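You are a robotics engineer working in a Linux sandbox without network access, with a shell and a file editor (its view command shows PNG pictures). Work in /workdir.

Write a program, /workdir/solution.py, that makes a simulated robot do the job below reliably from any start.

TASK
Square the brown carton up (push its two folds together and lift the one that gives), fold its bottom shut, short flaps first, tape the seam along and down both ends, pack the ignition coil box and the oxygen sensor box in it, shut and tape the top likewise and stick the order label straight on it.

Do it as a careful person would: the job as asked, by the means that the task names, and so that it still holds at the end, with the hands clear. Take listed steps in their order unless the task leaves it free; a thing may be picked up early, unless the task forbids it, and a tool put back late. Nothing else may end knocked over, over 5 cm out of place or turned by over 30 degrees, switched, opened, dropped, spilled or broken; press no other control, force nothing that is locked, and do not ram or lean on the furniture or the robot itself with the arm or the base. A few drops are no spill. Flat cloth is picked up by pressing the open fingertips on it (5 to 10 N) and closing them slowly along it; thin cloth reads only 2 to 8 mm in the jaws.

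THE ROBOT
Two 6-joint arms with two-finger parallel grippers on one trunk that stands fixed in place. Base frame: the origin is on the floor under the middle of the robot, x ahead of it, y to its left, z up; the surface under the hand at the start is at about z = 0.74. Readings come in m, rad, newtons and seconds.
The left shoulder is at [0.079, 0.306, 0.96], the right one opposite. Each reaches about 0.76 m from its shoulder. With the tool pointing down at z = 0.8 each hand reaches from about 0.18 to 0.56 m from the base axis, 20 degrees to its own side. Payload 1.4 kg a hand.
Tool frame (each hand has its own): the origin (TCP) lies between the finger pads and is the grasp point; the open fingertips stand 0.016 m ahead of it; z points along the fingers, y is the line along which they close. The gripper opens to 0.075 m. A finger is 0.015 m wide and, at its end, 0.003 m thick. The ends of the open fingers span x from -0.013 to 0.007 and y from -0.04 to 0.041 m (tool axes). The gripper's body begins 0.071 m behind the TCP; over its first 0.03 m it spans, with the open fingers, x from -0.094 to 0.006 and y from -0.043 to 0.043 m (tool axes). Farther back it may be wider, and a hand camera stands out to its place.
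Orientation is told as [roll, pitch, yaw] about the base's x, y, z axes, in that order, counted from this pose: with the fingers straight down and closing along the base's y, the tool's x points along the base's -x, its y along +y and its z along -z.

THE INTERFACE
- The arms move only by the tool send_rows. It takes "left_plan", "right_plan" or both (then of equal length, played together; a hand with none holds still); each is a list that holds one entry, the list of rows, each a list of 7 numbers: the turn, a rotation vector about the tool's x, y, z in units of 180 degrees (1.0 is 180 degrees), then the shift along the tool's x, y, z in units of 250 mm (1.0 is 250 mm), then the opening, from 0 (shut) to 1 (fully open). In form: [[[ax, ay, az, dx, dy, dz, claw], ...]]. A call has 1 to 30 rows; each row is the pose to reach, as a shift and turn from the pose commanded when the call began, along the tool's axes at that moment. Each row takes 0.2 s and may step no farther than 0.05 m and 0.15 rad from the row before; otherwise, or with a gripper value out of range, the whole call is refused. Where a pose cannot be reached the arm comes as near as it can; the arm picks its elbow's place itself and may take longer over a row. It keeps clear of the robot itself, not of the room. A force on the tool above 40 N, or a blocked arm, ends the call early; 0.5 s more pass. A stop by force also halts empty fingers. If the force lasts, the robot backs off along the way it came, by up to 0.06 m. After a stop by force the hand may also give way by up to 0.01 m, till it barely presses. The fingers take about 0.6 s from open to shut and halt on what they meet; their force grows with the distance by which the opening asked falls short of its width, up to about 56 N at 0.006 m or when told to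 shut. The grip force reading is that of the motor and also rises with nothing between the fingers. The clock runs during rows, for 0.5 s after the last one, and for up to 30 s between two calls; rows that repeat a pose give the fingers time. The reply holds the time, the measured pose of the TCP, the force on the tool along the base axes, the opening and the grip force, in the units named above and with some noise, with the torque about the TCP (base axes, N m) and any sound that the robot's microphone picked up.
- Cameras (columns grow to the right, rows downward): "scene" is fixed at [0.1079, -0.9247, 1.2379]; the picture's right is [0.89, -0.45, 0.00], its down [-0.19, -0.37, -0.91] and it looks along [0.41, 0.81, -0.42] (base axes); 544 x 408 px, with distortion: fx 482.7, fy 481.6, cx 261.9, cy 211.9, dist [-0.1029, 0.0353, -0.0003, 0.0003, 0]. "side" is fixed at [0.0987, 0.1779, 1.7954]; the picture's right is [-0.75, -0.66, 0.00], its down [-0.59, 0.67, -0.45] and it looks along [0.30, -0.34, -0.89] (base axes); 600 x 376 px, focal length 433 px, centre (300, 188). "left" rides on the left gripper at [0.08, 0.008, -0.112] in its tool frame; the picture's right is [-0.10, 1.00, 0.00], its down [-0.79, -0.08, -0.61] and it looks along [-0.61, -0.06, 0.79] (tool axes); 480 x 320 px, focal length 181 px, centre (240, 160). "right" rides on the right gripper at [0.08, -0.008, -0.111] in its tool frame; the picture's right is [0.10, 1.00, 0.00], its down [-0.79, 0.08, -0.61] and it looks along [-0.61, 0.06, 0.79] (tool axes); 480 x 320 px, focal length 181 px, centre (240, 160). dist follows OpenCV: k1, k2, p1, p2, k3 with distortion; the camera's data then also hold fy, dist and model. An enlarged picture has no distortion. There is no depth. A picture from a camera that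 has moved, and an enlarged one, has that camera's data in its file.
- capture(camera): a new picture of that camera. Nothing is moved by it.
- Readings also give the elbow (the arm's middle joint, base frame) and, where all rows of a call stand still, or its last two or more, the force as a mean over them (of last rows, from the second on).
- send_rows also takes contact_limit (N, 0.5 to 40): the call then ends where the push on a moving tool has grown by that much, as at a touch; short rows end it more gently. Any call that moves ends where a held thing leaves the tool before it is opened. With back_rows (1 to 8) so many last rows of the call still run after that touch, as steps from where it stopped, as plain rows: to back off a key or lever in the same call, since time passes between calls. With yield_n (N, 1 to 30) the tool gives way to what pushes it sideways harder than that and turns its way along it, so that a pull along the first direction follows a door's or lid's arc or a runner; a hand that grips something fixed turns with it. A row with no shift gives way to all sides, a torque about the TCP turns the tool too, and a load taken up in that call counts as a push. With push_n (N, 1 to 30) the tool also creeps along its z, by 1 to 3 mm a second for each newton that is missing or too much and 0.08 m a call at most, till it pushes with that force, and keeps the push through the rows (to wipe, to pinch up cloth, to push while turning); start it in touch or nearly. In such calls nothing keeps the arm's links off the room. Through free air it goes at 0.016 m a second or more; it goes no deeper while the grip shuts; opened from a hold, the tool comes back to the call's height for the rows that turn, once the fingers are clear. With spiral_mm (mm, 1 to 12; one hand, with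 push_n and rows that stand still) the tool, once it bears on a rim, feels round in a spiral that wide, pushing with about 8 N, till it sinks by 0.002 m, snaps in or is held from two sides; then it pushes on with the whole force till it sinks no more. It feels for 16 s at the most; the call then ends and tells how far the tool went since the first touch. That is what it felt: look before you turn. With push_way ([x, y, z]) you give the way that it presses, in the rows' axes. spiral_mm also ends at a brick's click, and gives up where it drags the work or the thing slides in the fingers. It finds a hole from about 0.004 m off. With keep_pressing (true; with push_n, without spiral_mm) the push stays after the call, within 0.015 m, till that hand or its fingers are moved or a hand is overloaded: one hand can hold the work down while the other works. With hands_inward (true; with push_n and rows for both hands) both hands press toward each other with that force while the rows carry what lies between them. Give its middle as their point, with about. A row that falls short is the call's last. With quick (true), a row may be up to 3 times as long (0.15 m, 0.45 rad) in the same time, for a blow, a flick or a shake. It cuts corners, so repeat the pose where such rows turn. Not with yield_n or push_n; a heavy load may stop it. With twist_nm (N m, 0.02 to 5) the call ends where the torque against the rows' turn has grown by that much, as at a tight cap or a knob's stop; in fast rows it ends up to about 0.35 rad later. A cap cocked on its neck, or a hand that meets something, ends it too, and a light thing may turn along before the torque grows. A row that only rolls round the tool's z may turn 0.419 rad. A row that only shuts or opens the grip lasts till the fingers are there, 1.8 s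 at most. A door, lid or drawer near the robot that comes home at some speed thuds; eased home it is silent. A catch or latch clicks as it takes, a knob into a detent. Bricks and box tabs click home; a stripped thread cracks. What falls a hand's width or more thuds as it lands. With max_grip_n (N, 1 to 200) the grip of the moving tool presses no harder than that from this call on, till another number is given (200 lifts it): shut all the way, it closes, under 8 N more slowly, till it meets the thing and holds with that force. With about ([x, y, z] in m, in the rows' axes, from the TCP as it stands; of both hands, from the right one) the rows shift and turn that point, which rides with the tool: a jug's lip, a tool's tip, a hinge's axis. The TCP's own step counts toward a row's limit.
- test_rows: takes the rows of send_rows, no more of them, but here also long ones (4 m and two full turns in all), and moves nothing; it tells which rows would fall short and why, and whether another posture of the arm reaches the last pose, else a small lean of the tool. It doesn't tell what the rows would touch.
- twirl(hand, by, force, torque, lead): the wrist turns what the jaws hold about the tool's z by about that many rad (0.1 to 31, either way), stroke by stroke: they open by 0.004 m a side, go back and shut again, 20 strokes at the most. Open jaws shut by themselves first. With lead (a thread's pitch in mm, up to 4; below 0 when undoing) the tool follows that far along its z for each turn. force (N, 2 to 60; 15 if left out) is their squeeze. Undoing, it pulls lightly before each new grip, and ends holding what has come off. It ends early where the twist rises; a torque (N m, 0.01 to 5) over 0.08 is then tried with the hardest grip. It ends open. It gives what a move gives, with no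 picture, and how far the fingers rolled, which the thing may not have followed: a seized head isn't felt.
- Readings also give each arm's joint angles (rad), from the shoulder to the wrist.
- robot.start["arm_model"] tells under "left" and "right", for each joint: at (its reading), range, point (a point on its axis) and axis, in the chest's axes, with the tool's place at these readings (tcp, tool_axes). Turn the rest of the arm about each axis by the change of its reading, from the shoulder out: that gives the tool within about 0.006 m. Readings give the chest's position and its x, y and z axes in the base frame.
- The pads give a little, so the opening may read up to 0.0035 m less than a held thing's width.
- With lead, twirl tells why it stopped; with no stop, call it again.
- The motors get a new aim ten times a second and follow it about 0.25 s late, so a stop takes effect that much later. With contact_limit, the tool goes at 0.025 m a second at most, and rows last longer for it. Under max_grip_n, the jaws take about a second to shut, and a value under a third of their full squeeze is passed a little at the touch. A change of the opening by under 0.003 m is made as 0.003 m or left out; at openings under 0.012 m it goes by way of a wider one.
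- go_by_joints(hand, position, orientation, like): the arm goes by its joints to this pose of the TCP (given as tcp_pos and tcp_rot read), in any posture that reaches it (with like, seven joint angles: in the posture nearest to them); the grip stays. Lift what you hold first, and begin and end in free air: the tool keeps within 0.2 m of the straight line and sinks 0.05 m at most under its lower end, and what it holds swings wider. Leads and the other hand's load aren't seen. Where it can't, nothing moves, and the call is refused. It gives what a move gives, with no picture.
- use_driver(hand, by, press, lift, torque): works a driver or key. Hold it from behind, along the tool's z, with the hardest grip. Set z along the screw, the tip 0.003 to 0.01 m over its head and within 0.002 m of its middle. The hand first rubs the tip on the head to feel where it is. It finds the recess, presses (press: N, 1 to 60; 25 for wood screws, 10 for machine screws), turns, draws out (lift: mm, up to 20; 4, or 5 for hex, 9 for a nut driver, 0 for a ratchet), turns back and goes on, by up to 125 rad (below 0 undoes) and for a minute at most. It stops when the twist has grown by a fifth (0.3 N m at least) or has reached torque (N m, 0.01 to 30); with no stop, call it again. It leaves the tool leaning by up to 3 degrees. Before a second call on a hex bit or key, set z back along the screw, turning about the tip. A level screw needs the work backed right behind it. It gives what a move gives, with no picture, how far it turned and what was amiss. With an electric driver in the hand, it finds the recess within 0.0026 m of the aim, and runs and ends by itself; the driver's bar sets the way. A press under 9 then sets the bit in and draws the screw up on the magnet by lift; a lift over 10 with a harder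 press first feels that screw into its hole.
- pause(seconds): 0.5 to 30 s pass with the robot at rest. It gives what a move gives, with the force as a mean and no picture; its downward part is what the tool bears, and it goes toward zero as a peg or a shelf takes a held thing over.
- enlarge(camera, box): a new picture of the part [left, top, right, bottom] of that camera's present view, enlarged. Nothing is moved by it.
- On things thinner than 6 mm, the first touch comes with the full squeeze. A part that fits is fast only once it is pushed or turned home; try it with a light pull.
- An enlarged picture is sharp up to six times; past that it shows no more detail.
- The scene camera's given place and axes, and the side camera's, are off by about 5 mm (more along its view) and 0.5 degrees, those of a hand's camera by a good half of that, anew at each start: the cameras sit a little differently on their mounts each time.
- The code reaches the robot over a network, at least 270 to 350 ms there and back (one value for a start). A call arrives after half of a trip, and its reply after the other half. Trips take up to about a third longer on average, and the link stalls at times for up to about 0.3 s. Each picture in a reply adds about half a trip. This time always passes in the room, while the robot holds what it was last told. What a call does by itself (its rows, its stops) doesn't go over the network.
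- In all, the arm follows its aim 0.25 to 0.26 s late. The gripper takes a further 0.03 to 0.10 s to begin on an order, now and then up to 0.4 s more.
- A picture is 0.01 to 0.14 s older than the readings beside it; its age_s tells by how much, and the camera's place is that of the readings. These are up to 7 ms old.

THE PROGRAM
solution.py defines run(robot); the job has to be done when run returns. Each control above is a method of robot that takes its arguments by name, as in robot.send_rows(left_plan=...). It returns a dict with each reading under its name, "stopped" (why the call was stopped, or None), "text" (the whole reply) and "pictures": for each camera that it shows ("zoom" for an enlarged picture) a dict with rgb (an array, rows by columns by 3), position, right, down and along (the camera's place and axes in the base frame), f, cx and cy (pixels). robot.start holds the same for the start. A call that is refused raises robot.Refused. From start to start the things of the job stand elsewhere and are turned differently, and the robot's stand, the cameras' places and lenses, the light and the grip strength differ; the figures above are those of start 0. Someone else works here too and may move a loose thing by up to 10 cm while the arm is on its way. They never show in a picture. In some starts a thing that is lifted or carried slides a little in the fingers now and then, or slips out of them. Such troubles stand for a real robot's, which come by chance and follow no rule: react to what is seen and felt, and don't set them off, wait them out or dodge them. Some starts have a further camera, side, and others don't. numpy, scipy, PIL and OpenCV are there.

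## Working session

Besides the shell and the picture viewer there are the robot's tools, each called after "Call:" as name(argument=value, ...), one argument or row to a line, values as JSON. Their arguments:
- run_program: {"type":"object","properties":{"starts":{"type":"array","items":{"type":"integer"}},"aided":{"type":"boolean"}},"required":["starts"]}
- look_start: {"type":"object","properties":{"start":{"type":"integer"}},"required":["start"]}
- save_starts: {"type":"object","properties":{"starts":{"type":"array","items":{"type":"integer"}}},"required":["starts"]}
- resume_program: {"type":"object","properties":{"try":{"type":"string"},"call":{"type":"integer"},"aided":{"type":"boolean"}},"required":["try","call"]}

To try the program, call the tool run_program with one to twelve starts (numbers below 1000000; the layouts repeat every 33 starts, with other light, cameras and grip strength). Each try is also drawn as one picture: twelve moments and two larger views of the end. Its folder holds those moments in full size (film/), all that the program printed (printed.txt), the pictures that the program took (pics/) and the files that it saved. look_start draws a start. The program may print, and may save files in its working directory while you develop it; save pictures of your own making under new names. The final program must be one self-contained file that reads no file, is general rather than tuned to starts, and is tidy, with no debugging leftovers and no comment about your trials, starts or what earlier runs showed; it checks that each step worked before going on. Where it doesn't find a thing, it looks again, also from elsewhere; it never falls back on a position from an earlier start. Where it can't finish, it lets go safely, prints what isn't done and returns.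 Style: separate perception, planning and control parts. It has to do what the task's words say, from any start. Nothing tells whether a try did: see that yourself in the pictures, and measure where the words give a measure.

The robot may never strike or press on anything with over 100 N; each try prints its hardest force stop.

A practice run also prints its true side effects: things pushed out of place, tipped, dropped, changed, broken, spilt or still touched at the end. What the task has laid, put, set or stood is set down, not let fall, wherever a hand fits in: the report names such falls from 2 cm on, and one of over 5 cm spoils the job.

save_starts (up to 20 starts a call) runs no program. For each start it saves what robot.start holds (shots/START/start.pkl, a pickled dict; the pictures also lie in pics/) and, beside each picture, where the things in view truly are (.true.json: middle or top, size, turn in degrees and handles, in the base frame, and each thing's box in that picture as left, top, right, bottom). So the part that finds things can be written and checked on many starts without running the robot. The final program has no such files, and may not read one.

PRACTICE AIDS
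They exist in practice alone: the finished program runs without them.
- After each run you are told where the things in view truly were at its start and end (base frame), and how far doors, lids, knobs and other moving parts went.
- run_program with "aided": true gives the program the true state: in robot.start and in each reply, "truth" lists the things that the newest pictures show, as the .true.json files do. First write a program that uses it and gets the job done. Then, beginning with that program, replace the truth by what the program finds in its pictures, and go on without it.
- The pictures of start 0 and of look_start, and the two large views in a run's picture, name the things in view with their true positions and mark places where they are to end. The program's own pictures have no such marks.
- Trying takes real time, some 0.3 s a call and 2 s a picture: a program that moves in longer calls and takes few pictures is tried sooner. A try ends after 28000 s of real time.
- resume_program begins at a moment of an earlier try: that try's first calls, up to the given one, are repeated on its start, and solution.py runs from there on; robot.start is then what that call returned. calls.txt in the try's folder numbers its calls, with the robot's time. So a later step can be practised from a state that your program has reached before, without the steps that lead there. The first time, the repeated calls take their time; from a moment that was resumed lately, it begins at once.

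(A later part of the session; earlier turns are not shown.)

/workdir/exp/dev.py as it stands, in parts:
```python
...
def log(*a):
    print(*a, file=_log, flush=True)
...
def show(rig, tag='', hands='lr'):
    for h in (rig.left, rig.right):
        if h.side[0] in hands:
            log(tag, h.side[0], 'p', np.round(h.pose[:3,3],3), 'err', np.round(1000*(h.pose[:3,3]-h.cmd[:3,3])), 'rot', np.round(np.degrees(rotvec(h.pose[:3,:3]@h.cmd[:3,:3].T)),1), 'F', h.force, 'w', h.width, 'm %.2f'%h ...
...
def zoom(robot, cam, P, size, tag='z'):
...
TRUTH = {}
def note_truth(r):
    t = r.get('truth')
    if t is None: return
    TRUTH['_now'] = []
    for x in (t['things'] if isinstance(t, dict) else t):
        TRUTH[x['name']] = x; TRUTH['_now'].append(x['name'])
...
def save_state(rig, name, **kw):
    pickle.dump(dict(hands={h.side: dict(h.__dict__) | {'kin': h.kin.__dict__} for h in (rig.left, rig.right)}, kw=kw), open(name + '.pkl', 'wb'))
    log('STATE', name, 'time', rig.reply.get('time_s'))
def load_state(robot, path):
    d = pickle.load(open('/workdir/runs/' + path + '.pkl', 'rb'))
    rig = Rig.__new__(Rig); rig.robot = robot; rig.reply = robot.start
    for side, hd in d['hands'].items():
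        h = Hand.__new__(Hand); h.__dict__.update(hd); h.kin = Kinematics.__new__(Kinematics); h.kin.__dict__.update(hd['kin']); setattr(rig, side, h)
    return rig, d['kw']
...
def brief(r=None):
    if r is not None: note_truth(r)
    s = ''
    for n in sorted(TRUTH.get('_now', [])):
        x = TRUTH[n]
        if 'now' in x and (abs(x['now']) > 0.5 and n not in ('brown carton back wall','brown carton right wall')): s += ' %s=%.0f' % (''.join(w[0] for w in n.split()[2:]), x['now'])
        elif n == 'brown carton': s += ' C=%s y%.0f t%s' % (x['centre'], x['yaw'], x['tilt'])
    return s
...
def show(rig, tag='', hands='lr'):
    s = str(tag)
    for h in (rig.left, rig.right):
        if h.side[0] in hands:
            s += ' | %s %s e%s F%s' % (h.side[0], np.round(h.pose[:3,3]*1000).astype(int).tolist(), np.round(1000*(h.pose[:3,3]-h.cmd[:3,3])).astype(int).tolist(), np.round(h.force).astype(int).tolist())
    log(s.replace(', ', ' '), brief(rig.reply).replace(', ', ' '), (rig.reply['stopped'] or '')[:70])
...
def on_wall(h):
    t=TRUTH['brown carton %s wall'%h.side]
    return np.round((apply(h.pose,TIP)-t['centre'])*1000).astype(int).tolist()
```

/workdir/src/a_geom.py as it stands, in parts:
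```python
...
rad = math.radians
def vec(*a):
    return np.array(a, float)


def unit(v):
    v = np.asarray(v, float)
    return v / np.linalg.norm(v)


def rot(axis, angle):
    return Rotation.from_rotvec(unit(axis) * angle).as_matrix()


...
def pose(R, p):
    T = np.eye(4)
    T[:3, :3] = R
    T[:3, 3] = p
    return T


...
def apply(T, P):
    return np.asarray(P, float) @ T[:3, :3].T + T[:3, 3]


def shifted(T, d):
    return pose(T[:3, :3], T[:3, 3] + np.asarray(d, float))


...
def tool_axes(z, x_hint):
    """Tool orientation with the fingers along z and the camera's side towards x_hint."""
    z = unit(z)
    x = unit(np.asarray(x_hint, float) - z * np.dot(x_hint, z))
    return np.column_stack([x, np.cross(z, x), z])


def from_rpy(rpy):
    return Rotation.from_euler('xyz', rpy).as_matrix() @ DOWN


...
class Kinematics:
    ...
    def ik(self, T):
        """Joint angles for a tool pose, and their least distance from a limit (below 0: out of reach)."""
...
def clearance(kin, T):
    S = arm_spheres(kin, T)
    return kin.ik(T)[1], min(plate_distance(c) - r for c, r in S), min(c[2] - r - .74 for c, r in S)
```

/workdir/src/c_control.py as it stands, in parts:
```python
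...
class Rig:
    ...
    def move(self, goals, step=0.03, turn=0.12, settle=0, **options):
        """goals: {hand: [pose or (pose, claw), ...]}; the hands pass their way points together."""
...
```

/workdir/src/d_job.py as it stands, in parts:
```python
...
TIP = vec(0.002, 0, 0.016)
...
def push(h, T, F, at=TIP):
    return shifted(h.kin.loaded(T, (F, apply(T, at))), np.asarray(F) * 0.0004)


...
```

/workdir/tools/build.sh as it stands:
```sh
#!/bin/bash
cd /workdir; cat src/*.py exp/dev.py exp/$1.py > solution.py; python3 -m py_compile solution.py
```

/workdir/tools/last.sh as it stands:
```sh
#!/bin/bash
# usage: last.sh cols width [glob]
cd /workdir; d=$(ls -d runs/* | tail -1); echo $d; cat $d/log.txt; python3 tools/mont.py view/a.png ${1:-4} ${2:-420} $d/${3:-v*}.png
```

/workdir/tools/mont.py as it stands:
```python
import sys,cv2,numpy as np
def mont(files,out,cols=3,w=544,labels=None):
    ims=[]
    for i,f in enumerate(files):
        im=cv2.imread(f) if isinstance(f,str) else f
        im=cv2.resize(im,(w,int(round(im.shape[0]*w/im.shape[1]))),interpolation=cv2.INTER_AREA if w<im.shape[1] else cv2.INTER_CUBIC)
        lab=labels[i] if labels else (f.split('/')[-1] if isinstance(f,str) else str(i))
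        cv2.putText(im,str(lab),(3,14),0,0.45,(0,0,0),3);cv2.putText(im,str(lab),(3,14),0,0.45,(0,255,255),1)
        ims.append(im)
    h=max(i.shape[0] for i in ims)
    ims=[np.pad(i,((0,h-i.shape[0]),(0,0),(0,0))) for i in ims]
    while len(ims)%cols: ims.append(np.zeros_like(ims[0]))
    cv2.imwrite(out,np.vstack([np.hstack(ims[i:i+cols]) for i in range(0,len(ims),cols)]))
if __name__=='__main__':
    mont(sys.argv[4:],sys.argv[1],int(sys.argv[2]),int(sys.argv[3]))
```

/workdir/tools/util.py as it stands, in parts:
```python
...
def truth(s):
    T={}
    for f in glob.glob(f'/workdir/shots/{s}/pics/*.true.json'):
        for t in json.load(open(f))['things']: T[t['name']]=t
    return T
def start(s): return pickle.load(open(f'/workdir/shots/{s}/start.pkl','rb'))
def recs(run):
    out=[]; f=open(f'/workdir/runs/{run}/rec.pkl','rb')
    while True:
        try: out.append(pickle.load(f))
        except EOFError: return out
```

Call:
resume_program(
  try="026_start13",
  call=45,
  aided=true,
)

```text
start 13: the program ran to its end; ended at 123 s after 13 calls; force stops 0; side effects: wj carton front bottom is still touched; picture: runs/028_start13/film.png
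truly, at the start (base frame, m): brown carton middle [0.407, -0.147, 0.742], turned -106.0 degrees; ignition coil box middle [0.535, 0.071, 0.762], turned -91.0 degrees; brown carton inside top [0.364, -0.134, 0.818], turned -106.0 degrees; oxygen sensor box middle [0.316, 0.153, 0.76], turned 83.0 degrees; order label middle [0.425, 0.237, 0.815], turned -83.0 degrees; brown carton front bottom flap middle [0.322, -0.122, 0.742], turned to 0.0 degrees (shut 90.0, open 0.0); brown carton left bottom flap middle [0.334, -0.094, 0.748], turned to 0.0 degrees (shut 90.0, open 0.0); brown carton left wall middle [0.416, -0.118, 0.748], turned to 2.0 degrees (shut 90.0, open 0.0); brown carton back wall middle [0.365, -0.291, 0.751], turned to 178.0 degrees (shut 90.0, open 0.0); brown carton back bottom flap middle [0.28, -0.266, 0.751], turned to 0.0 degrees (shut 90.0, open 0.0); brown carton front top flap middle [0.492, -0.172, 0.742], turned to 0.0 degrees (shut 90.0, open 0.0); brown carton left top flap middle [0.497, -0.142, 0.748], turned to 0.0 degrees (shut 90.0, open 0.0); brown carton back top flap middle [0.45, -0.316, 0.751], turned to 0.0 degrees (shut 90.0, open 0.0); label feeder middle [0.458, 0.241, 0.777], turned -83.0 degrees; red tape gun middle [0.473, -0.476, 0.769], turned -15.0 degrees; leaflet middle [0.723, -0.099, 0.873], turned -89.0 degrees
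truly, at the end (base frame, m): brown carton middle [0.392, -0.198, 0.866], turned -35.0 degrees; ignition coil box middle [0.319, 0.307, 0.762], turned -92.0 degrees; brown carton inside top [0.436, -0.135, 0.911], turned -35.0 degrees; oxygen sensor box middle [0.316, 0.153, 0.76], turned 83.0 degrees; order label middle [0.425, 0.237, 0.815], turned -83.0 degrees; brown carton left bottom flap middle [0.371, -0.096, 0.951], turned to -0.0 degrees (shut 90.0, open 0.0); brown carton front bottom flap middle [0.392, -0.197, 0.955], turned to 0.2 degrees (shut 90.0, open 0.0); brown carton left wall middle [0.371, -0.096, 0.866], turned to 65.7 degrees (shut 90.0, open 0.0); brown carton right bottom flap middle [0.544, -0.219, 0.951], turned to 0.8 degrees (shut 90.0, open 0.0); brown carton right wall middle [0.544, -0.22, 0.866], turned to 65.7 degrees (shut 90.0, open 0.0); brown carton back bottom flap middle [0.523, -0.118, 0.955], turned to -0.0 degrees (shut 90.0, open 0.0); brown carton left top flap middle [0.371, -0.096, 0.782], turned to 1.0 degrees (shut 90.0, open 0.0); brown carton back wall middle [0.523, -0.118, 0.866], turned to 114.3 degrees (shut 90.0, open 0.0); brown carton front top flap middle [0.392, -0.197, 0.778], turned to 0.4 degrees (shut 90.0, open 0.0); brown carton right top flap middle [0.544, -0.22, 0.782], turned to -0.0 degrees (shut 90.0, open 0.0); brown carton back top flap middle [0.523, -0.118, 0.778], turned to 0.3 degrees (shut 90.0, open 0.0)
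truly, parts that move: brown carton front bottom flap turns from 90 (shut) to 0 (open) degrees: 0 at the start, 0 to 0.2 on the way, 0.2 at the end; brown carton left bottom flap turns from 90 (shut) to 0 (open) degrees: 0 at the start, 0 to 0 on the way, -0 at the end; brown carton left wall turns from 90 (shut) to 0 (open) degrees: 2 at the start, 2 to 83.2 on the way, 65.7 at the end; brown carton back wall turns from 90 (shut) to 0 (open) degrees: 178 at the start, 96.8 to 178 on the way, 114.3 at the end; brown carton back bottom flap turns from 90 (shut) to 0 (open) degrees: 0 at the start, 0 to 0 on the way, -0 at the end; brown carton front top flap turns from 90 (shut) to 0 (open) degrees: 0 at the start, 0 to 0.4 on the way, 0.4 at the end; brown carton left top flap turns from 90 (shut) to 0 (open) degrees: 0 at the start, 0 to 1 on the way, 1 at the end; brown carton back top flap turns from 90 (shut) to 0 (open) degrees: 0 at the start, 0 to 0.3 on the way, 0.3 at the end
```

```bash
cd /workdir && tools/last.sh 4 320
```

```text
runs/028_start13
{'name': 'brown carton', 'centre': [0.346, -0.104, 0.889], 'size': [0.21, 0.101, 0.004], 'yaw': -93.0, 'tilt': 97, 'foot_top_z': [0.833, 0.945]} {'name': 'brown carton left wall', 'centre': [0.427, -0.011, 0.874], 'moves': 'turns', 'axis': [0.12, 0.05, 0.99], 'pivot': [0.5, -0.025, 0.866], 'now': 83.2, 'shut_open': [90.0, 0.0]}
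wait | l [401 5 940] e[4 18 -23] F[1 3 -2] | r [395 -231 947] e[3 -14 -9] F[-2 -3 0]  C=[0.348 -0.106 0.891] y-92 t98 ltf=1 lw=83 
        [-23, 5, 54] [-21, 6, 49] 0.2126
wait | l [401 5 940] e[4 18 -23] F[1 4 -2] | r [395 -231 947] e[3 -14 -9] F[-1 -4 -1]  C=[0.348 -0.106 0.891] y-92 t98 ltf=1 lw=83 
        [-23, 5, 54] [-21, 6, 49] 0.2126
1 | l [393 -11 951] e[2 9 -13] F[2 1 0] | r [399 -230 954] e[1 -7 -3] F[-2 -2 0]  C=[0.367 -0.119 0.903] y-75 t107 ltf=1 lw=64 rbf=1 
        [-17, 8, 57] [-64, 19, 61] 0.1956
2 | l [387 -27 964] e[2 1 -2] F[2 0 0] | r [403 -231 957] e[-1 -1 1] F[-1 0 0]  C=[0.39 -0.196 0.866] y-36 t90 ltf=1 lw=65 rbf=1 
        [20, 54, 88] [-137, 2, 81] 0.1791
3 | l [380 -37 965] e[2 1 -4] F[2 0 0] | r [409 -234 958] e[-2 1 2] F[-4 1 0]  C=[0.392 -0.198 0.866] y-35 t90 ltf=1 lw=66 rbf=1 
        [14, 47, 89] [-134, -2, 82] 0.175
4 | l [374 -46 967] e[1 1 -4] F[3 -2 1] | r [416 -239 959] e[-2 1 2] F[-1 0 0]  C=[0.392 -0.198 0.866] y-35 t90 ltf=1 lw=66 rbf=1 
        [8, 38, 91] [-127, -7, 83] 0.1729
5 | l [368 -56 968] e[1 1 -5] F[3 -1 0] | r [422 -245 959] e[-2 0 3] F[-3 2 0]  C=[0.392 -0.198 0.866] y-35 t90 ltf=1 lw=66 rbf=1 
        [3, 28, 92] [-122, -12, 83] 0.1719
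6 | l [362 -67 971] e[1 1 -4] F[1 0 1] | r [429 -248 958] e[-1 2 2] F[-2 2 1]  C=[0.392 -0.198 0.866] y-35 t90 ltf=1 lw=66 rbf=1 
        [-3, 17, 95] [-115, -15, 82] 0.1681
```

```bash
cd /workdir && cat > exp/e11.py <<'EOF'
def run(robot):
    rig,kw=load_state(robot,'024_start13/atW'); L,R=rig.left,rig.right
    zoom(robot,'side',(.42,-.15,.85),0.5)
    o=tool_axes(-Z+.1*X,-X)
    def tp(o,p,f=TIP): return pose(o,p-o@f)
    PL=tp(o,vec(.40,-.04,.75))
    rig.move({L:[shifted(PL,Z*.04),PL,push(L,PL,-18*Z)]},step=.01)
    p=vec(.40,-.29,.755)
    for name,o,claw in (('perp',tool_axes(-Z,-X),0),('flat30',tool_axes(-Z+.58*X,-X),0),('flat50',tool_axes(-Z+1.2*X,-X),0),('back15',tool_axes(-Z-.27*X,-X),0),('corner45',tool_axes(-Z+Y,-X),0),('corner15',tool_axes(-Z+.27*Y,-X),0),('mix',tool_axes(-Z+.7*X+.2*Y,-X),0),('open',tool_axes(-Z+.3*X,-X),.3)):
        P=tp(o,p); R.claw=claw
        if R.kin.ik(P)[1]<.05: log(name,'no reach'); continue
        try:
            rig.move({R:[shifted(P,Z*.03),P,push(R,P,-12*Z)]},step=.012); out=[]
            for F in (3,6,9,12,15):
                y0=R.pose[1,3]; rig.move({R:[push(R,P,-12*Z+F*Y)]},step=.01); out.append((F,round((R.pose[1,3]-p[1]+(o@TIP)[1])*1000),np.round(R.force[1:],1).tolist()))
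                if out[-1][1]>out[0][1]+20: break
            note_truth(rig.reply); log(name,out,brief())
        except RuntimeError as e: log(name,e)
        rig.move({R:[P,shifted(P,Z*.04)]},step=.02)
EOF
tools/build.sh e11 && python3 tools/dry.py 13 024_start13/atW | head -3
```

```text
dry ok 42 calls 80 s
```

Call:
resume_program(
  try="024_start13",
  call=22,
  aided=true,
)

```text
start 13: the program ran to its end; ended at 152 s after 54 calls; force stops 0; side effects: wj carton left is still touched; picture: runs/029_start13/film.png
truly, at the start (base frame, m): brown carton middle [0.407, -0.147, 0.742], turned -106.0 degrees; ignition coil box middle [0.535, 0.071, 0.762], turned -91.0 degrees; brown carton inside top [0.364, -0.134, 0.818], turned -106.0 degrees; oxygen sensor box middle [0.316, 0.153, 0.76], turned 83.0 degrees; order label middle [0.425, 0.237, 0.815], turned -83.0 degrees; brown carton front bottom flap middle [0.322, -0.122, 0.742], turned to 0.0 degrees (shut 90.0, open 0.0); brown carton left bottom flap middle [0.334, -0.094, 0.748], turned to 0.0 degrees (shut 90.0, open 0.0); brown carton left wall middle [0.416, -0.118, 0.748], turned to 2.0 degrees (shut 90.0, open 0.0); brown carton back wall middle [0.365, -0.291, 0.751], turned to 178.0 degrees (shut 90.0, open 0.0); brown carton back bottom flap middle [0.28, -0.266, 0.751], turned to 0.0 degrees (shut 90.0, open 0.0); brown carton front top flap middle [0.492, -0.172, 0.742], turned to 0.0 degrees (shut 90.0, open 0.0); brown carton left top flap middle [0.497, -0.142, 0.748], turned to 0.0 degrees (shut 90.0, open 0.0); brown carton back top flap middle [0.45, -0.316, 0.751], turned to 0.0 degrees (shut 90.0, open 0.0); label feeder middle [0.458, 0.241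, 0.777], turned -83.0 degrees; red tape gun middle [0.473, -0.476, 0.769], turned -15.0 degrees; leaflet middle [0.723, -0.099, 0.873], turned -89.0 degrees
truly, at the end (base frame, m): brown carton middle [0.432, -0.106, 0.742], turned -92.0 degrees; ignition coil box middle [0.319, 0.307, 0.762], turned -92.0 degrees; brown carton inside top [0.387, -0.105, 0.818], turned -92.0 degrees; oxygen sensor box middle [0.316, 0.153, 0.76], turned 83.0 degrees; order label middle [0.425, 0.237, 0.815], turned -83.0 degrees; brown carton left wall middle [0.433, -0.076, 0.748], turned to 2.1 degrees (shut 90.0, open 0.0); brown carton back wall middle [0.428, -0.256, 0.751], turned to 178.0 degrees (shut 90.0, open 0.0); brown carton back bottom flap middle [0.339, -0.254, 0.751], turned to 0.0 degrees (shut 90.0, open 0.0); brown carton left bottom flap middle [0.348, -0.074, 0.748], turned to 0.0 degrees (shut 90.0, open 0.0); brown carton front bottom flap middle [0.343, -0.104, 0.742], turned to 0.1 degrees (shut 90.0, open 0.0); brown carton left top flap middle [0.518, -0.079, 0.748], turned to 0.0 degrees (shut 90.0, open 0.0); brown carton back top flap middle [0.516, -0.259, 0.751], turned to 0.0 degrees (shut 90.0, open 0.0); brown carton front top flap middle [0.521, -0.109, 0.742], turned to 0.0 degrees (shut 90.0, open 0.0); label feeder middle [0.458, 0.241, 0.777], turned -83.0 degrees; red tape gun middle [0.471, -0.592, 0.769], turned 34.0 degrees; leaflet middle [0.723, -0.099, 0.873], turned -89.0 degrees
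truly, parts that move: brown carton front bottom flap turns from 90 (shut) to 0 (open) degrees: 0 at the start, 0 to 0.1 on the way, 0.1 at the end; brown carton left bottom flap turns from 90 (shut) to 0 (open) degrees: 0 at the start, 0 to 0 on the way, 0 at the end; brown carton left wall turns from 90 (shut) to 0 (open) degrees: 2 at the start, 2 to 2.1 on the way, 2.1 at the end; brown carton back wall turns from 90 (shut) to 0 (open) degrees: 178 at the start, 178 to 178 on the way, 178 at the end; brown carton back bottom flap turns from 90 (shut) to 0 (open) degrees: 0 at the start, 0 to 0 on the way, 0 at the end; brown carton front top flap turns from 90 (shut) to 0 (open) degrees: 0 at the start, 0 to 0 on the way, 0 at the end; brown carton left top flap turns from 90 (shut) to 0 (open) degrees: 0 at the start, 0 to 0 on the way, 0 at the end; brown carton back top flap turns from 90 (shut) to 0 (open) degrees: 0 at the start, 0 to 0 on the way, 0 at the end
```

```bash
cd /workdir && tools/last.sh 4 320
```

```text
runs/029_start13
perp [(3, 0, [-3.6, 11.5]), (6, 1, [-7.6, 9.4]), (9, 5, [-8.0, 9.6]), (12, 21, [-7.7, 9.4])]  C=[0.433, -0.123, 0.742] y-92 t0 lw=2
flat30 [(3, 3, [-2.6, 19.2]), (6, 4, [-6.1, 19.2]), (9, 5, [-10.3, 18.5]), (12, 7, [-11.7, 18.1]), (15, 14, [-12.1, 16.9])]  C=[0.433, -0.121, 0.742] y-92 t0 lw=2
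flat50 [(3, 13, [-0.3, 12.1]), (6, 31, [0.4, 12.3]), (9, 48, [0.3, 13.2])]  C=[0.433, -0.12, 0.742] y-92 t0 lw=2
back15 [(3, 3, [-2.5, 11.3]), (6, 4, [-5.8, 12.3]), (9, 5, [-8.4, 10.0]), (12, 14, [-9.0, 13.0]), (15, 36, [-9.5, 10.0])]  C=[0.433, -0.12, 0.742] y-91 t0 lw=2
corner45 [(3, -4, [-3.4, 10.9]), (6, -2, [-6.7, 10.6]), (9, 6, [-2.1, 7.7]), (12, 27, [-0.7, 4.0])]  C=[0.433, -0.119, 0.742] y-92 t0 lw=2
corner15 [(3, -2, [-4.2, 11.9]), (6, -1, [-7.3, 10.1]), (9, 1, [-8.8, 11.6]), (12, 36, [-5.0, 8.3])]  C=[0.432, -0.116, 0.742] y-92 t0 lw=2
mix [(3, 0, [-4.9, 21.3]), (6, 1, [-7.5, 19.6]), (9, 2, [-10.3, 20.3]), (12, 4, [-12.4, 20.2]), (15, 27, [-9.4, 13.4])]  C=[0.432, -0.107, 0.742] y-92 t0 lw=2
open [(3, 1, [-2.9, 13.8]), (6, 2, [-4.4, 15.1]), (9, 4, [-8.3, 15.5]), (12, 6, [-10.0, 14.0]), (15, 19, [-9.5, 13.8])]  C=[0.432, -0.107, 0.742] y-92 t0 lw=2
```

```bash
cd /workdir && cat > /tmp/t.py <<'EOF'
import sys; sys.path.insert(0,'/workdir/tools')
from kin import *
from util import *
np.set_printoptions(precision=3,suppress=True,linewidth=200)
for i,x in enumerate(recs('029_start13')):
    r=x['r']; T=pose(from_rpy(r['right_tcp_rot']),r['right_tcp_pos'])
    if 12<i<32: print(i,r['time_s'],'z',T[:3,2],'tip',apply(T,(.002,0,.016)),'cam',apply(T,(.085,0,-.123))[2].round(3),r['right_ft_force'],r['right_moment'])
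EOF
python3 /tmp/t.py; cat tools/kin.py
```

```text
13 86.3 z [ 0.495  0.007 -0.869] tip [ 0.396 -0.287  0.79 ] cam 0.87 [1.4, -0.5, -0.5] [0.0, -0.04, -0.02]
14 89.7 z [ 0.788  0.003 -0.615] tip [ 0.406 -0.29   0.757] cam 0.777 [-0.1, 0.0, 13.9] [0.05, -0.05, 0.02]
15 90.9 z [ 0.786  0.067 -0.615] tip [ 0.407 -0.276  0.757] cam 0.777 [-0.3, -0.3, 12.1] [-0.03, -0.14, 0.02]
16 92.2 z [ 0.773  0.142 -0.618] tip [ 0.403 -0.257  0.756] cam 0.778 [0.1, 0.4, 12.3] [-0.01, -0.09, 0.02]
17 93.5 z [ 0.759  0.214 -0.615] tip [ 0.4   -0.238  0.757] cam 0.778 [0.3, 0.3, 13.2] [0.0, -0.09, -0.04]
18 95.7 z [ 0.759  0.006 -0.651] tip [ 0.397 -0.289  0.791] cam 0.819 [-0.2, 0.1, -1.7] [0.02, -0.04, 0.03]
19 99.9 z [-0.232 -0.005 -0.973] tip [ 0.408 -0.29   0.75 ] cam 0.905 [-0.9, 0.1, 10.9] [0.0, 0.0, 0.03]
20 101.1 z [-0.233  0.001 -0.973] tip [ 0.408 -0.287  0.751] cam 0.905 [1.5, -2.5, 11.3] [-0.03, -0.08, -0.04]
21 102.3 z [-0.235  0.002 -0.972] tip [ 0.408 -0.286  0.75 ] cam 0.905 [-1.3, -5.8, 12.3] [-0.07, -0.05, 0.0]
22 103.6 z [-0.237  0.005 -0.972] tip [ 0.408 -0.285  0.75 ] cam 0.905 [-1.7, -8.4, 10.0] [-0.16, -0.03, 0.01]
23 104.8 z [-0.234  0.034 -0.972] tip [ 0.408 -0.275  0.751] cam 0.905 [0.0, -9.0, 13.0] [-0.24, -0.03, 0.03]
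24 106.0 z [-0.23   0.126 -0.965] tip [ 0.409 -0.252  0.751] cam 0.904 [0.7, -9.5, 10.0] [-0.24, 0.04, 0.04]
25 108.2 z [-0.277  0.012 -0.961] tip [ 0.398 -0.289  0.79 ] cam 0.946 [-0.1, -0.7, -1.4] [0.03, -0.03, -0.02]
26 112.0 z [ 0.007  0.68  -0.734] tip [ 0.404 -0.296  0.747] cam 0.847 [-1.1, 0.9, 11.2] [0.07, 0.0, 0.0]
27 113.3 z [ 0.007  0.685 -0.729] tip [ 0.404 -0.294  0.747] cam 0.847 [0.3, -3.4, 10.9] [0.06, 0.01, -0.01]
28 114.5 z [ 0.007  0.69  -0.724] tip [ 0.405 -0.293  0.748] cam 0.847 [0.8, -6.7, 10.6] [0.04, 0.0, -0.02]
29 115.7 z [ 0.01   0.715 -0.699] tip [ 0.404 -0.284  0.749] cam 0.844 [0.0, -2.1, 7.7] [-0.03, -0.08, -0.02]
30 116.9 z [-0.016  0.756 -0.655] tip [ 0.399 -0.262  0.749] cam 0.841 [0.4, -0.7, 4.0] [0.0, -0.01, -0.04]
31 118.7 z [-0.006  0.715 -0.7  ] tip [ 0.399 -0.287  0.792] cam 0.891 [1.3, -1.1, -0.7] [0.07, -0.01, -0.01]
import sys; sys.path.insert(0,'/workdir/tools')
from util import *
exec(open('/workdir/src/a_geom.py').read())
np.set_printoptions(precision=3,suppress=True,linewidth=200)
_s=start(5); K={h:Kinematics(_s['arm_model'][h],np.array(_s['chest position'])) for h in('left','right')}
```

```bash
cd /workdir && cat > exp/e11.py <<'EOF'
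def run(robot):
    rig,kw=load_state(robot,'024_start13/atW'); L,R=rig.left,rig.right
    zoom(robot,'side',(.42,-.15,.85),0.5)
    o=tool_axes(-Z+.1*X,-X)
    def tp(o,p,f=TIP): return pose(o,p-o@f)
    PL=tp(o,vec(.40,-.04,.75))
    rig.move({L:[shifted(PL,Z*.04),PL,push(L,PL,-18*Z)]},step=.01)
    p=vec(.40,-.27,.753)
    tests=[('flat',a,0) for a in(35,40,44,48)]+[('back',a,0) for a in(25,35)]+[('corner',a,0) for a in(25,35,40,45,52,58)]+[('corner',a,.3) for a in(30,45)]+[('mix',a,0) for a in(35,45,55)]
    for name,a,claw in tests:
        d={'flat':X,'back':-X,'corner':Y,'mix':unit(X+Y)}[name]
        o=tool_axes(-Z+math.tan(rad(a))*d,-X)
        P=tp(o,p,TIP+Y*(-.0375*claw*np.sign(o[2,1]))); R.claw=claw; u=np.cross(Z,d)
        if R.kin.ik(P)[1]<.05: log(name,'no reach'); continue
        try:
            rig.move({R:[shifted(P,Z*.02),P,push(R,P,-10*Z)]},step=.012); out=[]; t0=apply(R.pose,TIP); a0=math.degrees(math.acos(-R.pose[2,2]))
            for F in (4,-4,7):
                rig.move({R:[push(R,P,-10*Z+F*u)]},step=.01); out.append((F,round((apply(R.pose,TIP)-t0)@u*1000),round(R.force@u,1),round(R.force[2])))
            log(name,a,claw,'%.0f'%a0,round(t0[2],3),str(out).replace('np.float64',''))
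        except RuntimeError as e: log(name,a,'no reach')
        rig.move({R:[P,shifted(P,Z*.03)]},step=.02)
EOF
tools/build.sh e11 && python3 tools/dry.py 13 024_start13/atW | head -3
```

```text
dry ok 82 calls 178 s
```

Call:
resume_program(
  try="024_start13",
  call=22,
  aided=true,
)

```text
start 13: the program ran to its end; ended at 233 s after 83 calls; force stops 0; side effects: wj carton left is still touched; picture: runs/030_start13/film.png
truly, at the start (base frame, m): brown carton middle [0.407, -0.147, 0.742], turned -106.0 degrees; ignition coil box middle [0.535, 0.071, 0.762], turned -91.0 degrees; brown carton inside top [0.364, -0.134, 0.818], turned -106.0 degrees; oxygen sensor box middle [0.316, 0.153, 0.76], turned 83.0 degrees; order label middle [0.425, 0.237, 0.815], turned -83.0 degrees; brown carton front bottom flap middle [0.322, -0.122, 0.742], turned to 0.0 degrees (shut 90.0, open 0.0); brown carton left bottom flap middle [0.334, -0.094, 0.748], turned to 0.0 degrees (shut 90.0, open 0.0); brown carton left wall middle [0.416, -0.118, 0.748], turned to 2.0 degrees (shut 90.0, open 0.0); brown carton back wall middle [0.365, -0.291, 0.751], turned to 178.0 degrees (shut 90.0, open 0.0); brown carton back bottom flap middle [0.28, -0.266, 0.751], turned to 0.0 degrees (shut 90.0, open 0.0); brown carton front top flap middle [0.492, -0.172, 0.742], turned to 0.0 degrees (shut 90.0, open 0.0); brown carton left top flap middle [0.497, -0.142, 0.748], turned to 0.0 degrees (shut 90.0, open 0.0); brown carton back top flap middle [0.45, -0.316, 0.751], turned to 0.0 degrees (shut 90.0, open 0.0); label feeder middle [0.458, 0.241, 0.777], turned -83.0 degrees; red tape gun middle [0.473, -0.476, 0.769], turned -15.0 degrees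; leaflet middle [0.723, -0.099, 0.873], turned -89.0 degrees
truly, at the end (base frame, m): brown carton middle [0.402, -0.123, 0.742], turned -108.0 degrees; ignition coil box middle [0.319, 0.307, 0.762], turned -92.0 degrees; brown carton inside top [0.359, -0.109, 0.818], turned -108.0 degrees; oxygen sensor box middle [0.316, 0.153, 0.76], turned 83.0 degrees; order label middle [0.425, 0.237, 0.815], turned -83.0 degrees; brown carton back wall middle [0.354, -0.265, 0.751], turned to 178.0 degrees (shut 90.0, open 0.0); brown carton back top flap middle [0.439, -0.293, 0.751], turned to 0.0 degrees (shut 90.0, open 0.0); brown carton left wall middle [0.411, -0.095, 0.748], turned to 2.1 degrees (shut 90.0, open 0.0); brown carton left bottom flap middle [0.33, -0.068, 0.748], turned to 0.0 degrees (shut 90.0, open 0.0); brown carton front bottom flap middle [0.317, -0.095, 0.742], turned to 0.1 degrees (shut 90.0, open 0.0); brown carton left top flap middle [0.492, -0.121, 0.748], turned to 0.0 degrees (shut 90.0, open 0.0); brown carton back bottom flap middle [0.27, -0.238, 0.751], turned to 0.0 degrees (shut 90.0, open 0.0); brown carton front top flap middle [0.486, -0.151, 0.742], turned to 0.0 degrees (shut 90.0, open 0.0); label feeder middle [0.458, 0.241, 0.777], turned -83.0 degrees; red tape gun middle [0.471, -0.592, 0.769], turned 34.0 degrees; leaflet middle [0.723, -0.099, 0.873], turned -89.0 degrees
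truly, parts that move: brown carton front bottom flap turns from 90 (shut) to 0 (open) degrees: 0 at the start, 0 to 0.1 on the way, 0.1 at the end; brown carton left bottom flap turns from 90 (shut) to 0 (open) degrees: 0 at the start, 0 to 0 on the way, 0 at the end; brown carton left wall turns from 90 (shut) to 0 (open) degrees: 2 at the start, 2 to 2.1 on the way, 2.1 at the end; brown carton back wall turns from 90 (shut) to 0 (open) degrees: 178 at the start, 178 to 178 on the way, 178 at the end; brown carton back bottom flap turns from 90 (shut) to 0 (open) degrees: 0 at the start, 0 to 0 on the way, 0 at the end; brown carton front top flap turns from 90 (shut) to 0 (open) degrees: 0 at the start, 0 to 0 on the way, 0 at the end; brown carton left top flap turns from 90 (shut) to 0 (open) degrees: 0 at the start, 0 to 0 on the way, 0 at the end; brown carton back top flap turns from 90 (shut) to 0 (open) degrees: 0 at the start, 0 to 0 on the way, 0 at the end
```

```bash
cd /workdir && tools/last.sh 4 320
```

```text
runs/030_start13
flat 35 0 35 0.756 [(4, 2, (-4.4), 19), (-4, -3, (2.8), 18), (7, 3, (-7.1), 18)]
flat 40 0 40 0.756 [(4, 2, (-3.6), 25), (-4, -3, (3.9), 22), (7, 4, (-6.7), 23)]
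flat 44 0 45 0.757 [(4, 3, (-5.1), 19), (-4, -4, (3.8), 19), (7, 4, (-9.2), 19)]
flat 48 0 50 0.757 [(4, 21, (-0.8), 11), (-4, -23, (-0.8), 11), (7, 38, (0.7), 11)]
back 25 0 24 0.751 [(4, 2, (-4.6), 10), (-4, -4, (4.7), 12), (7, 4, (-7.1), 10)]
back no reach
corner 25 0 24 0.749 [(4, 3, (-2.6), 10), (-4, -1, (3.4), 9), (7, 21, (-5.5), 10)]
corner 35 0 33 0.748 [(4, 2, (-3.1), 11), (-4, -1, (5.3), 10), (7, 20, (-4.4), 8)]
corner 40 0 39 0.748 [(4, 2, (-4.8), 10), (-4, -1, (2.6), 9), (7, 17, (-4.8), 10)]
corner 45 0 43 0.747 [(4, 2, (-1.4), 10), (-4, -1, (4.3), 10), (7, 27, (-1.2), 8)]
corner 52 0 50 0.747 [(4, 3, (-5.3), 10), (-4, -1, (5.5), 10), (7, 27, (-3.1), 8)]
corner 58 0 56 0.746 [(4, 2, (-3.5), 8), (-4, -5, (4.8), 9), (7, 13, (-4.8), 9)]
corner 30 0.3 29 0.755 [(4, 3, (-4.0), 11), (-4, -1, (3.9), 11), (7, 9, (-7.6), 12)]
corner 45 0.3 43 0.756 [(4, 2, (-2.9), 12), (-4, -1, (3.9), 11), (7, 13, (-3.7), 9)]
mix 35 0 35 0.753 [(4, 3, (-4.1), 14), (-4, -3, (4.4), 14), (7, 7, (-6.9), 14)]
mix 45 0 45 0.752 [(4, 3, (-4.1), 14), (-4, -3, (2.5), 14), (7, 27, (-2.1), 13)]
mix 55 0 55 0.752 [(4, 3, (-3.7), 12), (-4, -2, (4.8), 12), (7, 19, (-4.8), 11)]
```

```bash
cd /workdir
cat > exp/e6.py <<'EOF'
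def run(robot):
    rig,kw=load_state(robot,'025_start13/tube'); L,R=rig.left,rig.right
    zoom(robot,'side',(.42,-.15,.8),0.5)
    t=TRUTH['brown carton']; psi=rad(t['yaw']+90); ey=rot(Z,psi)@Y; ex=rot(Z,psi)@X
    c=vec(*t['centre'][:2],.74)-ey*.005
    L.claw=R.claw=0; half=.11
    def P(h,p,psi,out=0,F=0,W=0,al=0):
        s=1 if h is L else -1; ey=rot(Z,psi)@Y; ex=rot(Z,psi)@X
        o=rot(Z,psi*.6)@tool_axes(-s*Y*.8-Z*.52+X*.3,-X)
        up=Z*math.cos(al)+ex*math.sin(al)
        return push(h,pose(o,p+s*ey*(half+out)-s*up*.006-o@TIP),-s*F*ey+Z*W)
    def st(tag): show(rig,tag); log('       ',on_wall(L),on_wall(R),round(np.linalg.norm(apply(L.pose,TIP)-apply(R.pose,TIP)),4))
    p=c-ex*.028+Z*.045
    rig.move({h:[P(h,p+Z*.13,psi,.04),P(h,p,psi,.025)] for h in(L,R)}); st('pre')
    rig.move({h:[P(h,p,psi,0,2),P(h,p,psi,0,5)] for h in(L,R)},step=.008); st('pinch')
    half=np.linalg.norm(apply(L.pose,TIP)-apply(R.pose,TIP))/2+.002
    rig.move({h:[P(h,p,psi,0,8)] for h in(L,R)},step=.008); st('pinch')
    for dz,al in ((.06,17),(.11,42),(.135,60),(.15,90)):
        rig.move({h:[P(h,p+Z*dz,psi,0,8,.5,rad(al))] for h in(L,R)},step=.01); st(dz)
    zoom(robot,'side',(.42,-.15,.85),0.5)
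    save_state(rig,'hung',p=p,psi=psi)
    q=vec(.39,-.16,p[2]); ps=rad(25)
    for k in range(1,4):
        rig.move({h:[P(h,p+(q-p)*k/3+Z*.15,psi+(ps-psi)*k/3,0,8,.5,rad(90))] for h in(L,R)},step=.01); st(k)
    rig.move({h:[P(h,q+Z*.118,ps,0,8,0,rad(90))] for h in(L,R)},step=.008); st('down')
    rig.move({h:[P(h,q+Z*.118,ps,o,0,0,rad(90)) for o in (.01,.04)] for h in(L,R)},step=.02); show(rig,'free')
    zoom(robot,'side',(.42,-.15,.85),0.5)
    save_state(rig,'stood')
EOF
sed -i "s/t=TRUTH\['brown carton %s wall'%h.side\]/t=TRUTH.get('brown carton %s wall'%h.side,TRUTH['brown carton'])/" exp/dev.py
tools/build.sh e6 && python3 tools/dry.py 13 025_start13/tube | head -3
```

```text
dry ok 15 calls 23 s
```

Call:
resume_program(
  try="025_start13",
  call=33,
  aided=true,
)

```text
start 13: the program ran to its end; ended at 115 s after 16 calls; force stops 0; side effects: wj carton back is still touched; wj carton back bottom is still touched; picture: runs/031_start13/film.png
truly, at the start (base frame, m): brown carton middle [0.407, -0.147, 0.742], turned -106.0 degrees; ignition coil box middle [0.535, 0.071, 0.762], turned -91.0 degrees; brown carton inside top [0.364, -0.134, 0.818], turned -106.0 degrees; oxygen sensor box middle [0.316, 0.153, 0.76], turned 83.0 degrees; order label middle [0.425, 0.237, 0.815], turned -83.0 degrees; brown carton front bottom flap middle [0.322, -0.122, 0.742], turned to 0.0 degrees (shut 90.0, open 0.0); brown carton left bottom flap middle [0.334, -0.094, 0.748], turned to 0.0 degrees (shut 90.0, open 0.0); brown carton left wall middle [0.416, -0.118, 0.748], turned to 2.0 degrees (shut 90.0, open 0.0); brown carton back wall middle [0.365, -0.291, 0.751], turned to 178.0 degrees (shut 90.0, open 0.0); brown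 carton back bottom flap middle [0.28, -0.266, 0.751], turned to 0.0 degrees (shut 90.0, open 0.0); brown carton front top flap middle [0.492, -0.172, 0.742], turned to 0.0 degrees (shut 90.0, open 0.0); brown carton left top flap middle [0.497, -0.142, 0.748], turned to 0.0 degrees (shut 90.0, open 0.0); brown carton back top flap middle [0.45, -0.316, 0.751], turned to 0.0 degrees (shut 90.0, open 0.0); label feeder middle [0.458, 0.241, 0.777], turned -83.0 degrees; red tape gun middle [0.473, -0.476, 0.769], turned -15.0 degrees; leaflet middle [0.723, -0.099, 0.873], turned -89.0 degrees
truly, at the end (base frame, m): ignition coil box middle [0.319, 0.307, 0.762], turned -92.0 degrees; brown carton inside top [0.328, -0.088, 0.819], turned -101.0 degrees; oxygen sensor box middle [0.316, 0.153, 0.76], turned 83.0 degrees; order label middle [0.425, 0.237, 0.815], turned -83.0 degrees; brown carton left bottom flap middle [0.307, 0.013, 0.818], turned to 0.0 degrees (shut 90.0, open 0.0); brown carton back bottom flap middle [0.279, -0.103, 0.893], turned to 0.1 degrees (shut 90.0, open 0.0); brown carton left wall middle [0.39, -0.004, 0.818], turned to 80.6 degrees (shut 90.0, open 0.0); brown carton back wall middle [0.366, -0.12, 0.894], turned to 99.4 degrees (shut 90.0, open 0.0); brown carton right top flap middle [0.432, -0.23, 0.818], turned to 0.0 degrees (shut 90.0, open 0.0); brown carton back top flap middle [0.453, -0.138, 0.894], turned to 0.0 degrees (shut 90.0, open 0.0); brown carton left top flap middle [0.473, -0.021, 0.819], turned to 1.0 degrees (shut 90.0, open 0.0); brown carton right wall middle [0.348, -0.213, 0.818], turned to 80.6 degrees (shut 90.0, open 0.0); brown carton front bottom flap middle [0.285, -0.079, 0.742], turned to 0.3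 degrees (shut 90.0, open 0.0); brown carton right bottom flap middle [0.265, -0.197, 0.817], turned to -0.0 degrees (shut 90.0, open 0.0); brown carton front top flap middle [0.459, -0.114, 0.743], turned to 1.1 degrees (shut 90.0, open 0.0); red tape gun middle [0.471, -0.592, 0.769], turned 34.0 degrees
truly, parts that move: brown carton front bottom flap turns from 90 (shut) to 0 (open) degrees: 0 at the start, 0 to 0.3 on the way, 0.3 at the end; brown carton left bottom flap turns from 90 (shut) to 0 (open) degrees: 0 at the start, 0 to 0 on the way, 0 at the end; brown carton left wall turns from 90 (shut) to 0 (open) degrees: 2 at the start, 2 to 123.9 on the way, 80.6 at the end; brown carton back wall turns from 90 (shut) to 0 (open) degrees: 178 at the start, 56.1 to 178 on the way, 99.4 at the end; brown carton back bottom flap turns from 90 (shut) to 0 (open) degrees: 0 at the start, 0 to 0.1 on the way, 0.1 at the end; brown carton front top flap turns from 90 (shut) to 0 (open) degrees: 0 at the start, 0 to 1.3 on the way, 1.1 at the end; brown carton left top flap turns from 90 (shut) to 0 (open) degrees: 0 at the start, 0 to 1 on the way, 1 at the end; brown carton back top flap turns from 90 (shut) to 0 (open) degrees: 0 at the start, 0 to 0 on the way, 0 at the end
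```

```bash
cd /workdir && tools/last.sh 3 420
```

```text
runs/031_start13
pre | l [408 38 788] e[-2 2 0] F[-1 0 2] | r [408 -265 805] e[3 -4 5] F[0 -1 1]  C=[0.439 -0.108 0.742] y-91 t0 ltf=1 lw=83 
        [-29, 35, -39] [-25, -28, -22] 0.2772
pinch | l [408 8 792] e[2 13 -7] F[0 4 0] | r [404 -232 800] e[6 -11 -6] F[0 -4 -1]  C=[0.44 -0.116 0.742] y-91 t0 ltf=1 lw=98 
        [-31, -6, -35] [-32, -5, -26] 0.2136
pinch | l [405 2 790] e[2 17 -15] F[-1 5 0] | r [402 -223 806] e[8 -13 -4] F[0 -6 -1]  C=[0.435 -0.133 0.744] y-91 t1 ltf=1 lw=121 
        [-32, -23, -28] [-30, -9, -13] 0.199
0.06 | l [403 1 847] e[3 16 -21] F[1 3 -3] | r [402 -222 863] e[4 -12 -9] F[0 -3 0]  C=[0.414 -0.135 0.793] y-94 t25 ftf=1 ltf=1 lw=124 
        [-46, -23, -12] [-33, -6, 3] 0.1963
0.11 | l [399 -7 905] e[2 7 -13] F[0 2 -1] | r [400 -214 915] e[0 -4 -6] F[0 -2 0]  C=[0.389 -0.122 0.78] y-104 t22 ftf=1 ltf=1 lw=113 
        [-11, 4, 1] [37, 18, 89] 0.1794
0.135 | l [396 -10 936] e[0 3 -8] F[-1 1 -1] | r [402 -212 939] e[0 -2 -6] F[0 0 0]  C=[0.385 -0.124 0.742] y-101 t0 ftf=1 ltf=1 lw=83 
        [-6, 4, 110] [42, 40, 113] 0.1736
0.15 | l [395 -12 954] e[1 2 -8] F[0 1 0] | r [402 -211 951] e[-1 -1 -6] F[0 0 -1]  C=[0.385 -0.124 0.742] y-101 t0 ftf=1 ltf=1 lw=83 
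        [-7, 3, 128] [42, 41, 125] 0.172
STATE hung time 105.6
1 | l [378 -30 964] e[1 1 -4] F[2 -1 0] | r [409 -222 960] e[-1 0 3] F[-3 2 0]  C=[0.385 -0.124 0.742] y-101 t0 ftf=1 ltf=1 lw=83 
        [-22, -15, 138] [48, 30, 135] 0.1669
2 | l [363 -50 971] e[2 0 -4] F[2 0 1] | r [417 -232 962] e[-2 1 4] F[-2 1 0]  C=[0.385 -0.124 0.742] y-101 t0 ftf=1 ltf=1 lw=83 
        [-36, -36, 146] [55, 20, 137] 0.1616
3 | l [347 -72 978] e[2 1 -4] F[1 -2 0] | r [425 -241 964] e[-1 2 5] F[-3 2 -1]  C=[0.385 -0.124 0.742] y-101 t0 ftf=1 ltf=1 lw=83 
        [-51, -57, 153] [62, 12, 138] 0.1587
down | l [347 -73 953] e[2 0 6] F[0 0 2] | r [427 -242 931] e[2 1 7] F[2 0 1]  C=[0.385 -0.124 0.742] y-101 t0 ftf=1 ltf=1 lw=83 
        [-51, -58, 129] [63, 10, 105] 0.1609
free | l [320 -23 923] e[4 -8 11] F[1 -2 1] | r [460 -304 918] e[1 2 6] F[-3 2 0]  C=[0.372 -0.097 0.742] y-101 t0 ftf=1 ltf=1 lw=81 
STATE stood time 114.2
```

```bash
cd /workdir
cat > /tmp/t.py <<'EOF'
import sys; sys.path.insert(0,'/workdir/tools')
from kin import *
def G(xy,z,psi,p,cam):
    ex=rot(Z,rad(psi))@X; ey=np.cross(Z,ex)
    zt=ex*math.cos(rad(p))-Z*math.sin(rad(p))
    return pose(tool_axes(zt,cam*ey),vec(*xy,z)-zt*.05)
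for h in('right','left'):
  for cam in(1,-1):
    print(h,cam)
    print('  start',[(p,np.round(clearance(K[h],G((.38,-.12),.894,0,p,cam))[:2],2).tolist()) for p in(10,20,30,40)])
    for psi in(0,25):
      print('  hang',psi,[(x,max([p for p in range(30,120,3) if K[h].ik(G((x,-.15),.985,psi,p,cam))[1]>.05],default=0)) for x in(.32,.36,.40,.44)],
      'end',[(x,max([p for p in range(30,120,3) if K[h].ik(G((x,-.13),.917,psi,p,cam))[1]>.05],default=0)) for x in(.44,.48,.52)])
EOF
python3 /tmp/t.py; python3 - <<'EOF'
import sys; sys.path.insert(0,'/workdir/tools')
from util import *
for s in range(33):
    T=truth(s)
    def f(n): 
        t=T.get(n); return '%5.2f %5.2f %4.0f'%(*t['centre'][:2],t['yaw']) if t else '       -        '
    print('%2d'%s,'|'.join(f(n) for n in('brown carton','ignition coil box','oxygen sensor box','label feeder','leaflet')), 'side' in start(s)['pictures'])
EOF
```

```text
right 1
  start [(10, [-0.08, 0.03]), (20, [0.08, 0.07]), (30, [0.01, 0.09]), (40, [-0.03, 0.11])]
  hang 0 [(0.32, 84), (0.36, 84), (0.4, 84), (0.44, 81)] end [(0.44, 93), (0.48, 87), (0.52, 84)]
  hang 25 [(0.32, 87), (0.36, 84), (0.4, 84), (0.44, 81)] end [(0.44, 90), (0.48, 87), (0.52, 81)]
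right -1
  start [(10, [0.3, 0.03]), (20, [0.39, 0.07]), (30, [0.53, 0.09]), (40, [0.68, 0.11])]
  hang 0 [(0.32, 84), (0.36, 84), (0.4, 81), (0.44, 78)] end [(0.44, 87), (0.48, 84), (0.52, 78)]
  hang 25 [(0.32, 84), (0.36, 84), (0.4, 84), (0.44, 81)] end [(0.44, 90), (0.48, 87), (0.52, 81)]
left 1
  start [(10, [0.25, 0.03]), (20, [0.39, 0.07]), (30, [0.55, 0.09]), (40, [0.71, 0.11])]
  hang 0 [(0.32, 33), (0.36, 33), (0.4, 33), (0.44, 30)] end [(0.44, 45), (0.48, 42), (0.52, 36)]
  hang 25 [(0.32, 0), (0.36, 0), (0.4, 0), (0.44, 0)] end [(0.44, 0), (0.48, 0), (0.52, 0)]
left -1
  start [(10, [-0.06, 0.03]), (20, [-0.35, 0.07]), (30, [-0.47, 0.09]), (40, [-0.51, 0.11])]
  hang 0 [(0.32, 0), (0.36, 0), (0.4, 0), (0.44, 0)] end [(0.44, 0), (0.48, 0), (0.52, 0)]
  hang 25 [(0.32, 0), (0.36, 0), (0.4, 0), (0.44, 0)] end [(0.44, 0), (0.48, 0), (0.52, 0)]
 0        -        | 0.30  0.01  -84| 0.48  0.00 -116|       -        |       -         True
 1  0.51 -0.19 -119| 0.45  0.08 -153| 0.69 -0.01 -177|       -        |       -         True
 2        -        | 0.46  0.00  -40| 0.50  0.16   51|       -        |       -         True
 3        -        | 0.39  0.32  121| 0.35  0.15   93| 0.55  0.23  -89|       -         True
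 4  0.41  0.03 -101| 0.36  0.20 -164| 0.57  0.15   10| 0.64  0.28  -64|       -         True
 5  0.42 -0.18  -85| 0.30  0.12  -90| 0.51  0.05 -115|       -        |       -         True
 6  0.46  0.01  -81| 0.45  0.22   29| 0.65  0.10 -155| 0.65  0.22  -94|       -         True
 7        -        | 0.33  0.00   90| 0.45 -0.02 -178| 0.56  0.13  -93|       -         True
 8  0.45 -0.28 -105| 0.39  0.08   89| 0.48 -0.07  127|       -        |       -         True
 9  0.46 -0.29 -115| 0.35  0.02   74| 0.47  0.01  106|       -        |       -         True
10  0.36 -0.16  -91| 0.34  0.23  -71| 0.37  0.06   12| 0.51  0.23  -80|       -         True
11  0.35 -0.04  -67| 0.28  0.22  -95| 0.37  0.21  -94| 0.52  0.26  -81|       -         True
12  0.39 -0.10  -59| 0.31  0.17  -70| 0.48  0.10  153| 0.47  0.29  -61|       -         True
13  0.41 -0.15 -106| 0.54  0.07  -91| 0.32  0.15   83| 0.46  0.24  -83| 0.72 -0.10  -89 True
14        -        | 0.43  0.17   11| 0.60  0.10 -152| 0.64  0.23  -90|       -         True
15  0.49 -0.12  -96| 0.29  0.04  -91| 0.42  0.16  -53|       -        |       -         True
16  0.44 -0.10  -83| 0.46  0.22  170| 0.40  0.09  -17|       -        |       -         True
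17  0.49 -0.17  -70| 0.50  0.12 -113| 0.67 -0.00 -137|       -        |       -         True
18  0.31 -0.07  -62| 0.49  0.07 -155| 0.33  0.15   57|       -        |       -         True
19        -        | 0.41  0.01   77| 0.47  0.22  108|       -        |       -         True
20        -        | 0.37  0.20 -102| 0.57  0.10 -164| 0.51  0.30  -81|       -         True
21        -        | 0.28  0.03 -103| 0.44  0.03   38|       -        | 0.70 -0.37  -94 True
22  0.40 -0.01  -69| 0.28  0.24  -96| 0.49  0.22 -107|       -        |       -         True
23        -        | 0.49  0.03  -32| 0.45  0.25   20|       -        |       -         True
24  0.46 -0.14  -12| 0.38  0.10  -92| 0.52  0.09  -91| 0.62  0.09  -92|       -         True
25  0.43 -0.24 -113| 0.43  0.20  117| 0.42 -0.03 -132|       -        |       -         True
26  0.47 -0.14  -99| 0.43  0.09  173| 0.44  0.21  152|       -        |       -         True
27  0.40 -0.16 -106| 0.32  0.12 -111| 0.52  0.07 -163| 0.48  0.21  -96|       -         True
28  0.48 -0.09  -64| 0.39  0.19  -91| 0.52  0.22  -10|       -        |       -         True
29  0.50 -0.28  -89| 0.36 -0.03   23| 0.60 -0.01 -169| 0.49  0.13  -99|       -         True
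30  0.34 -0.05  -76| 0.23  0.16  -77| 0.38  0.15  -54|       -        |       -         True
31  0.47 -0.26 -105| 0.40  0.09  -75| 0.39 -0.08   -4|       -        |       -         True
32  0.51 -0.09 -114| 0.43  0.26  -26| 0.44  0.10    0| 0.62  0.25 -114|       -         True
```

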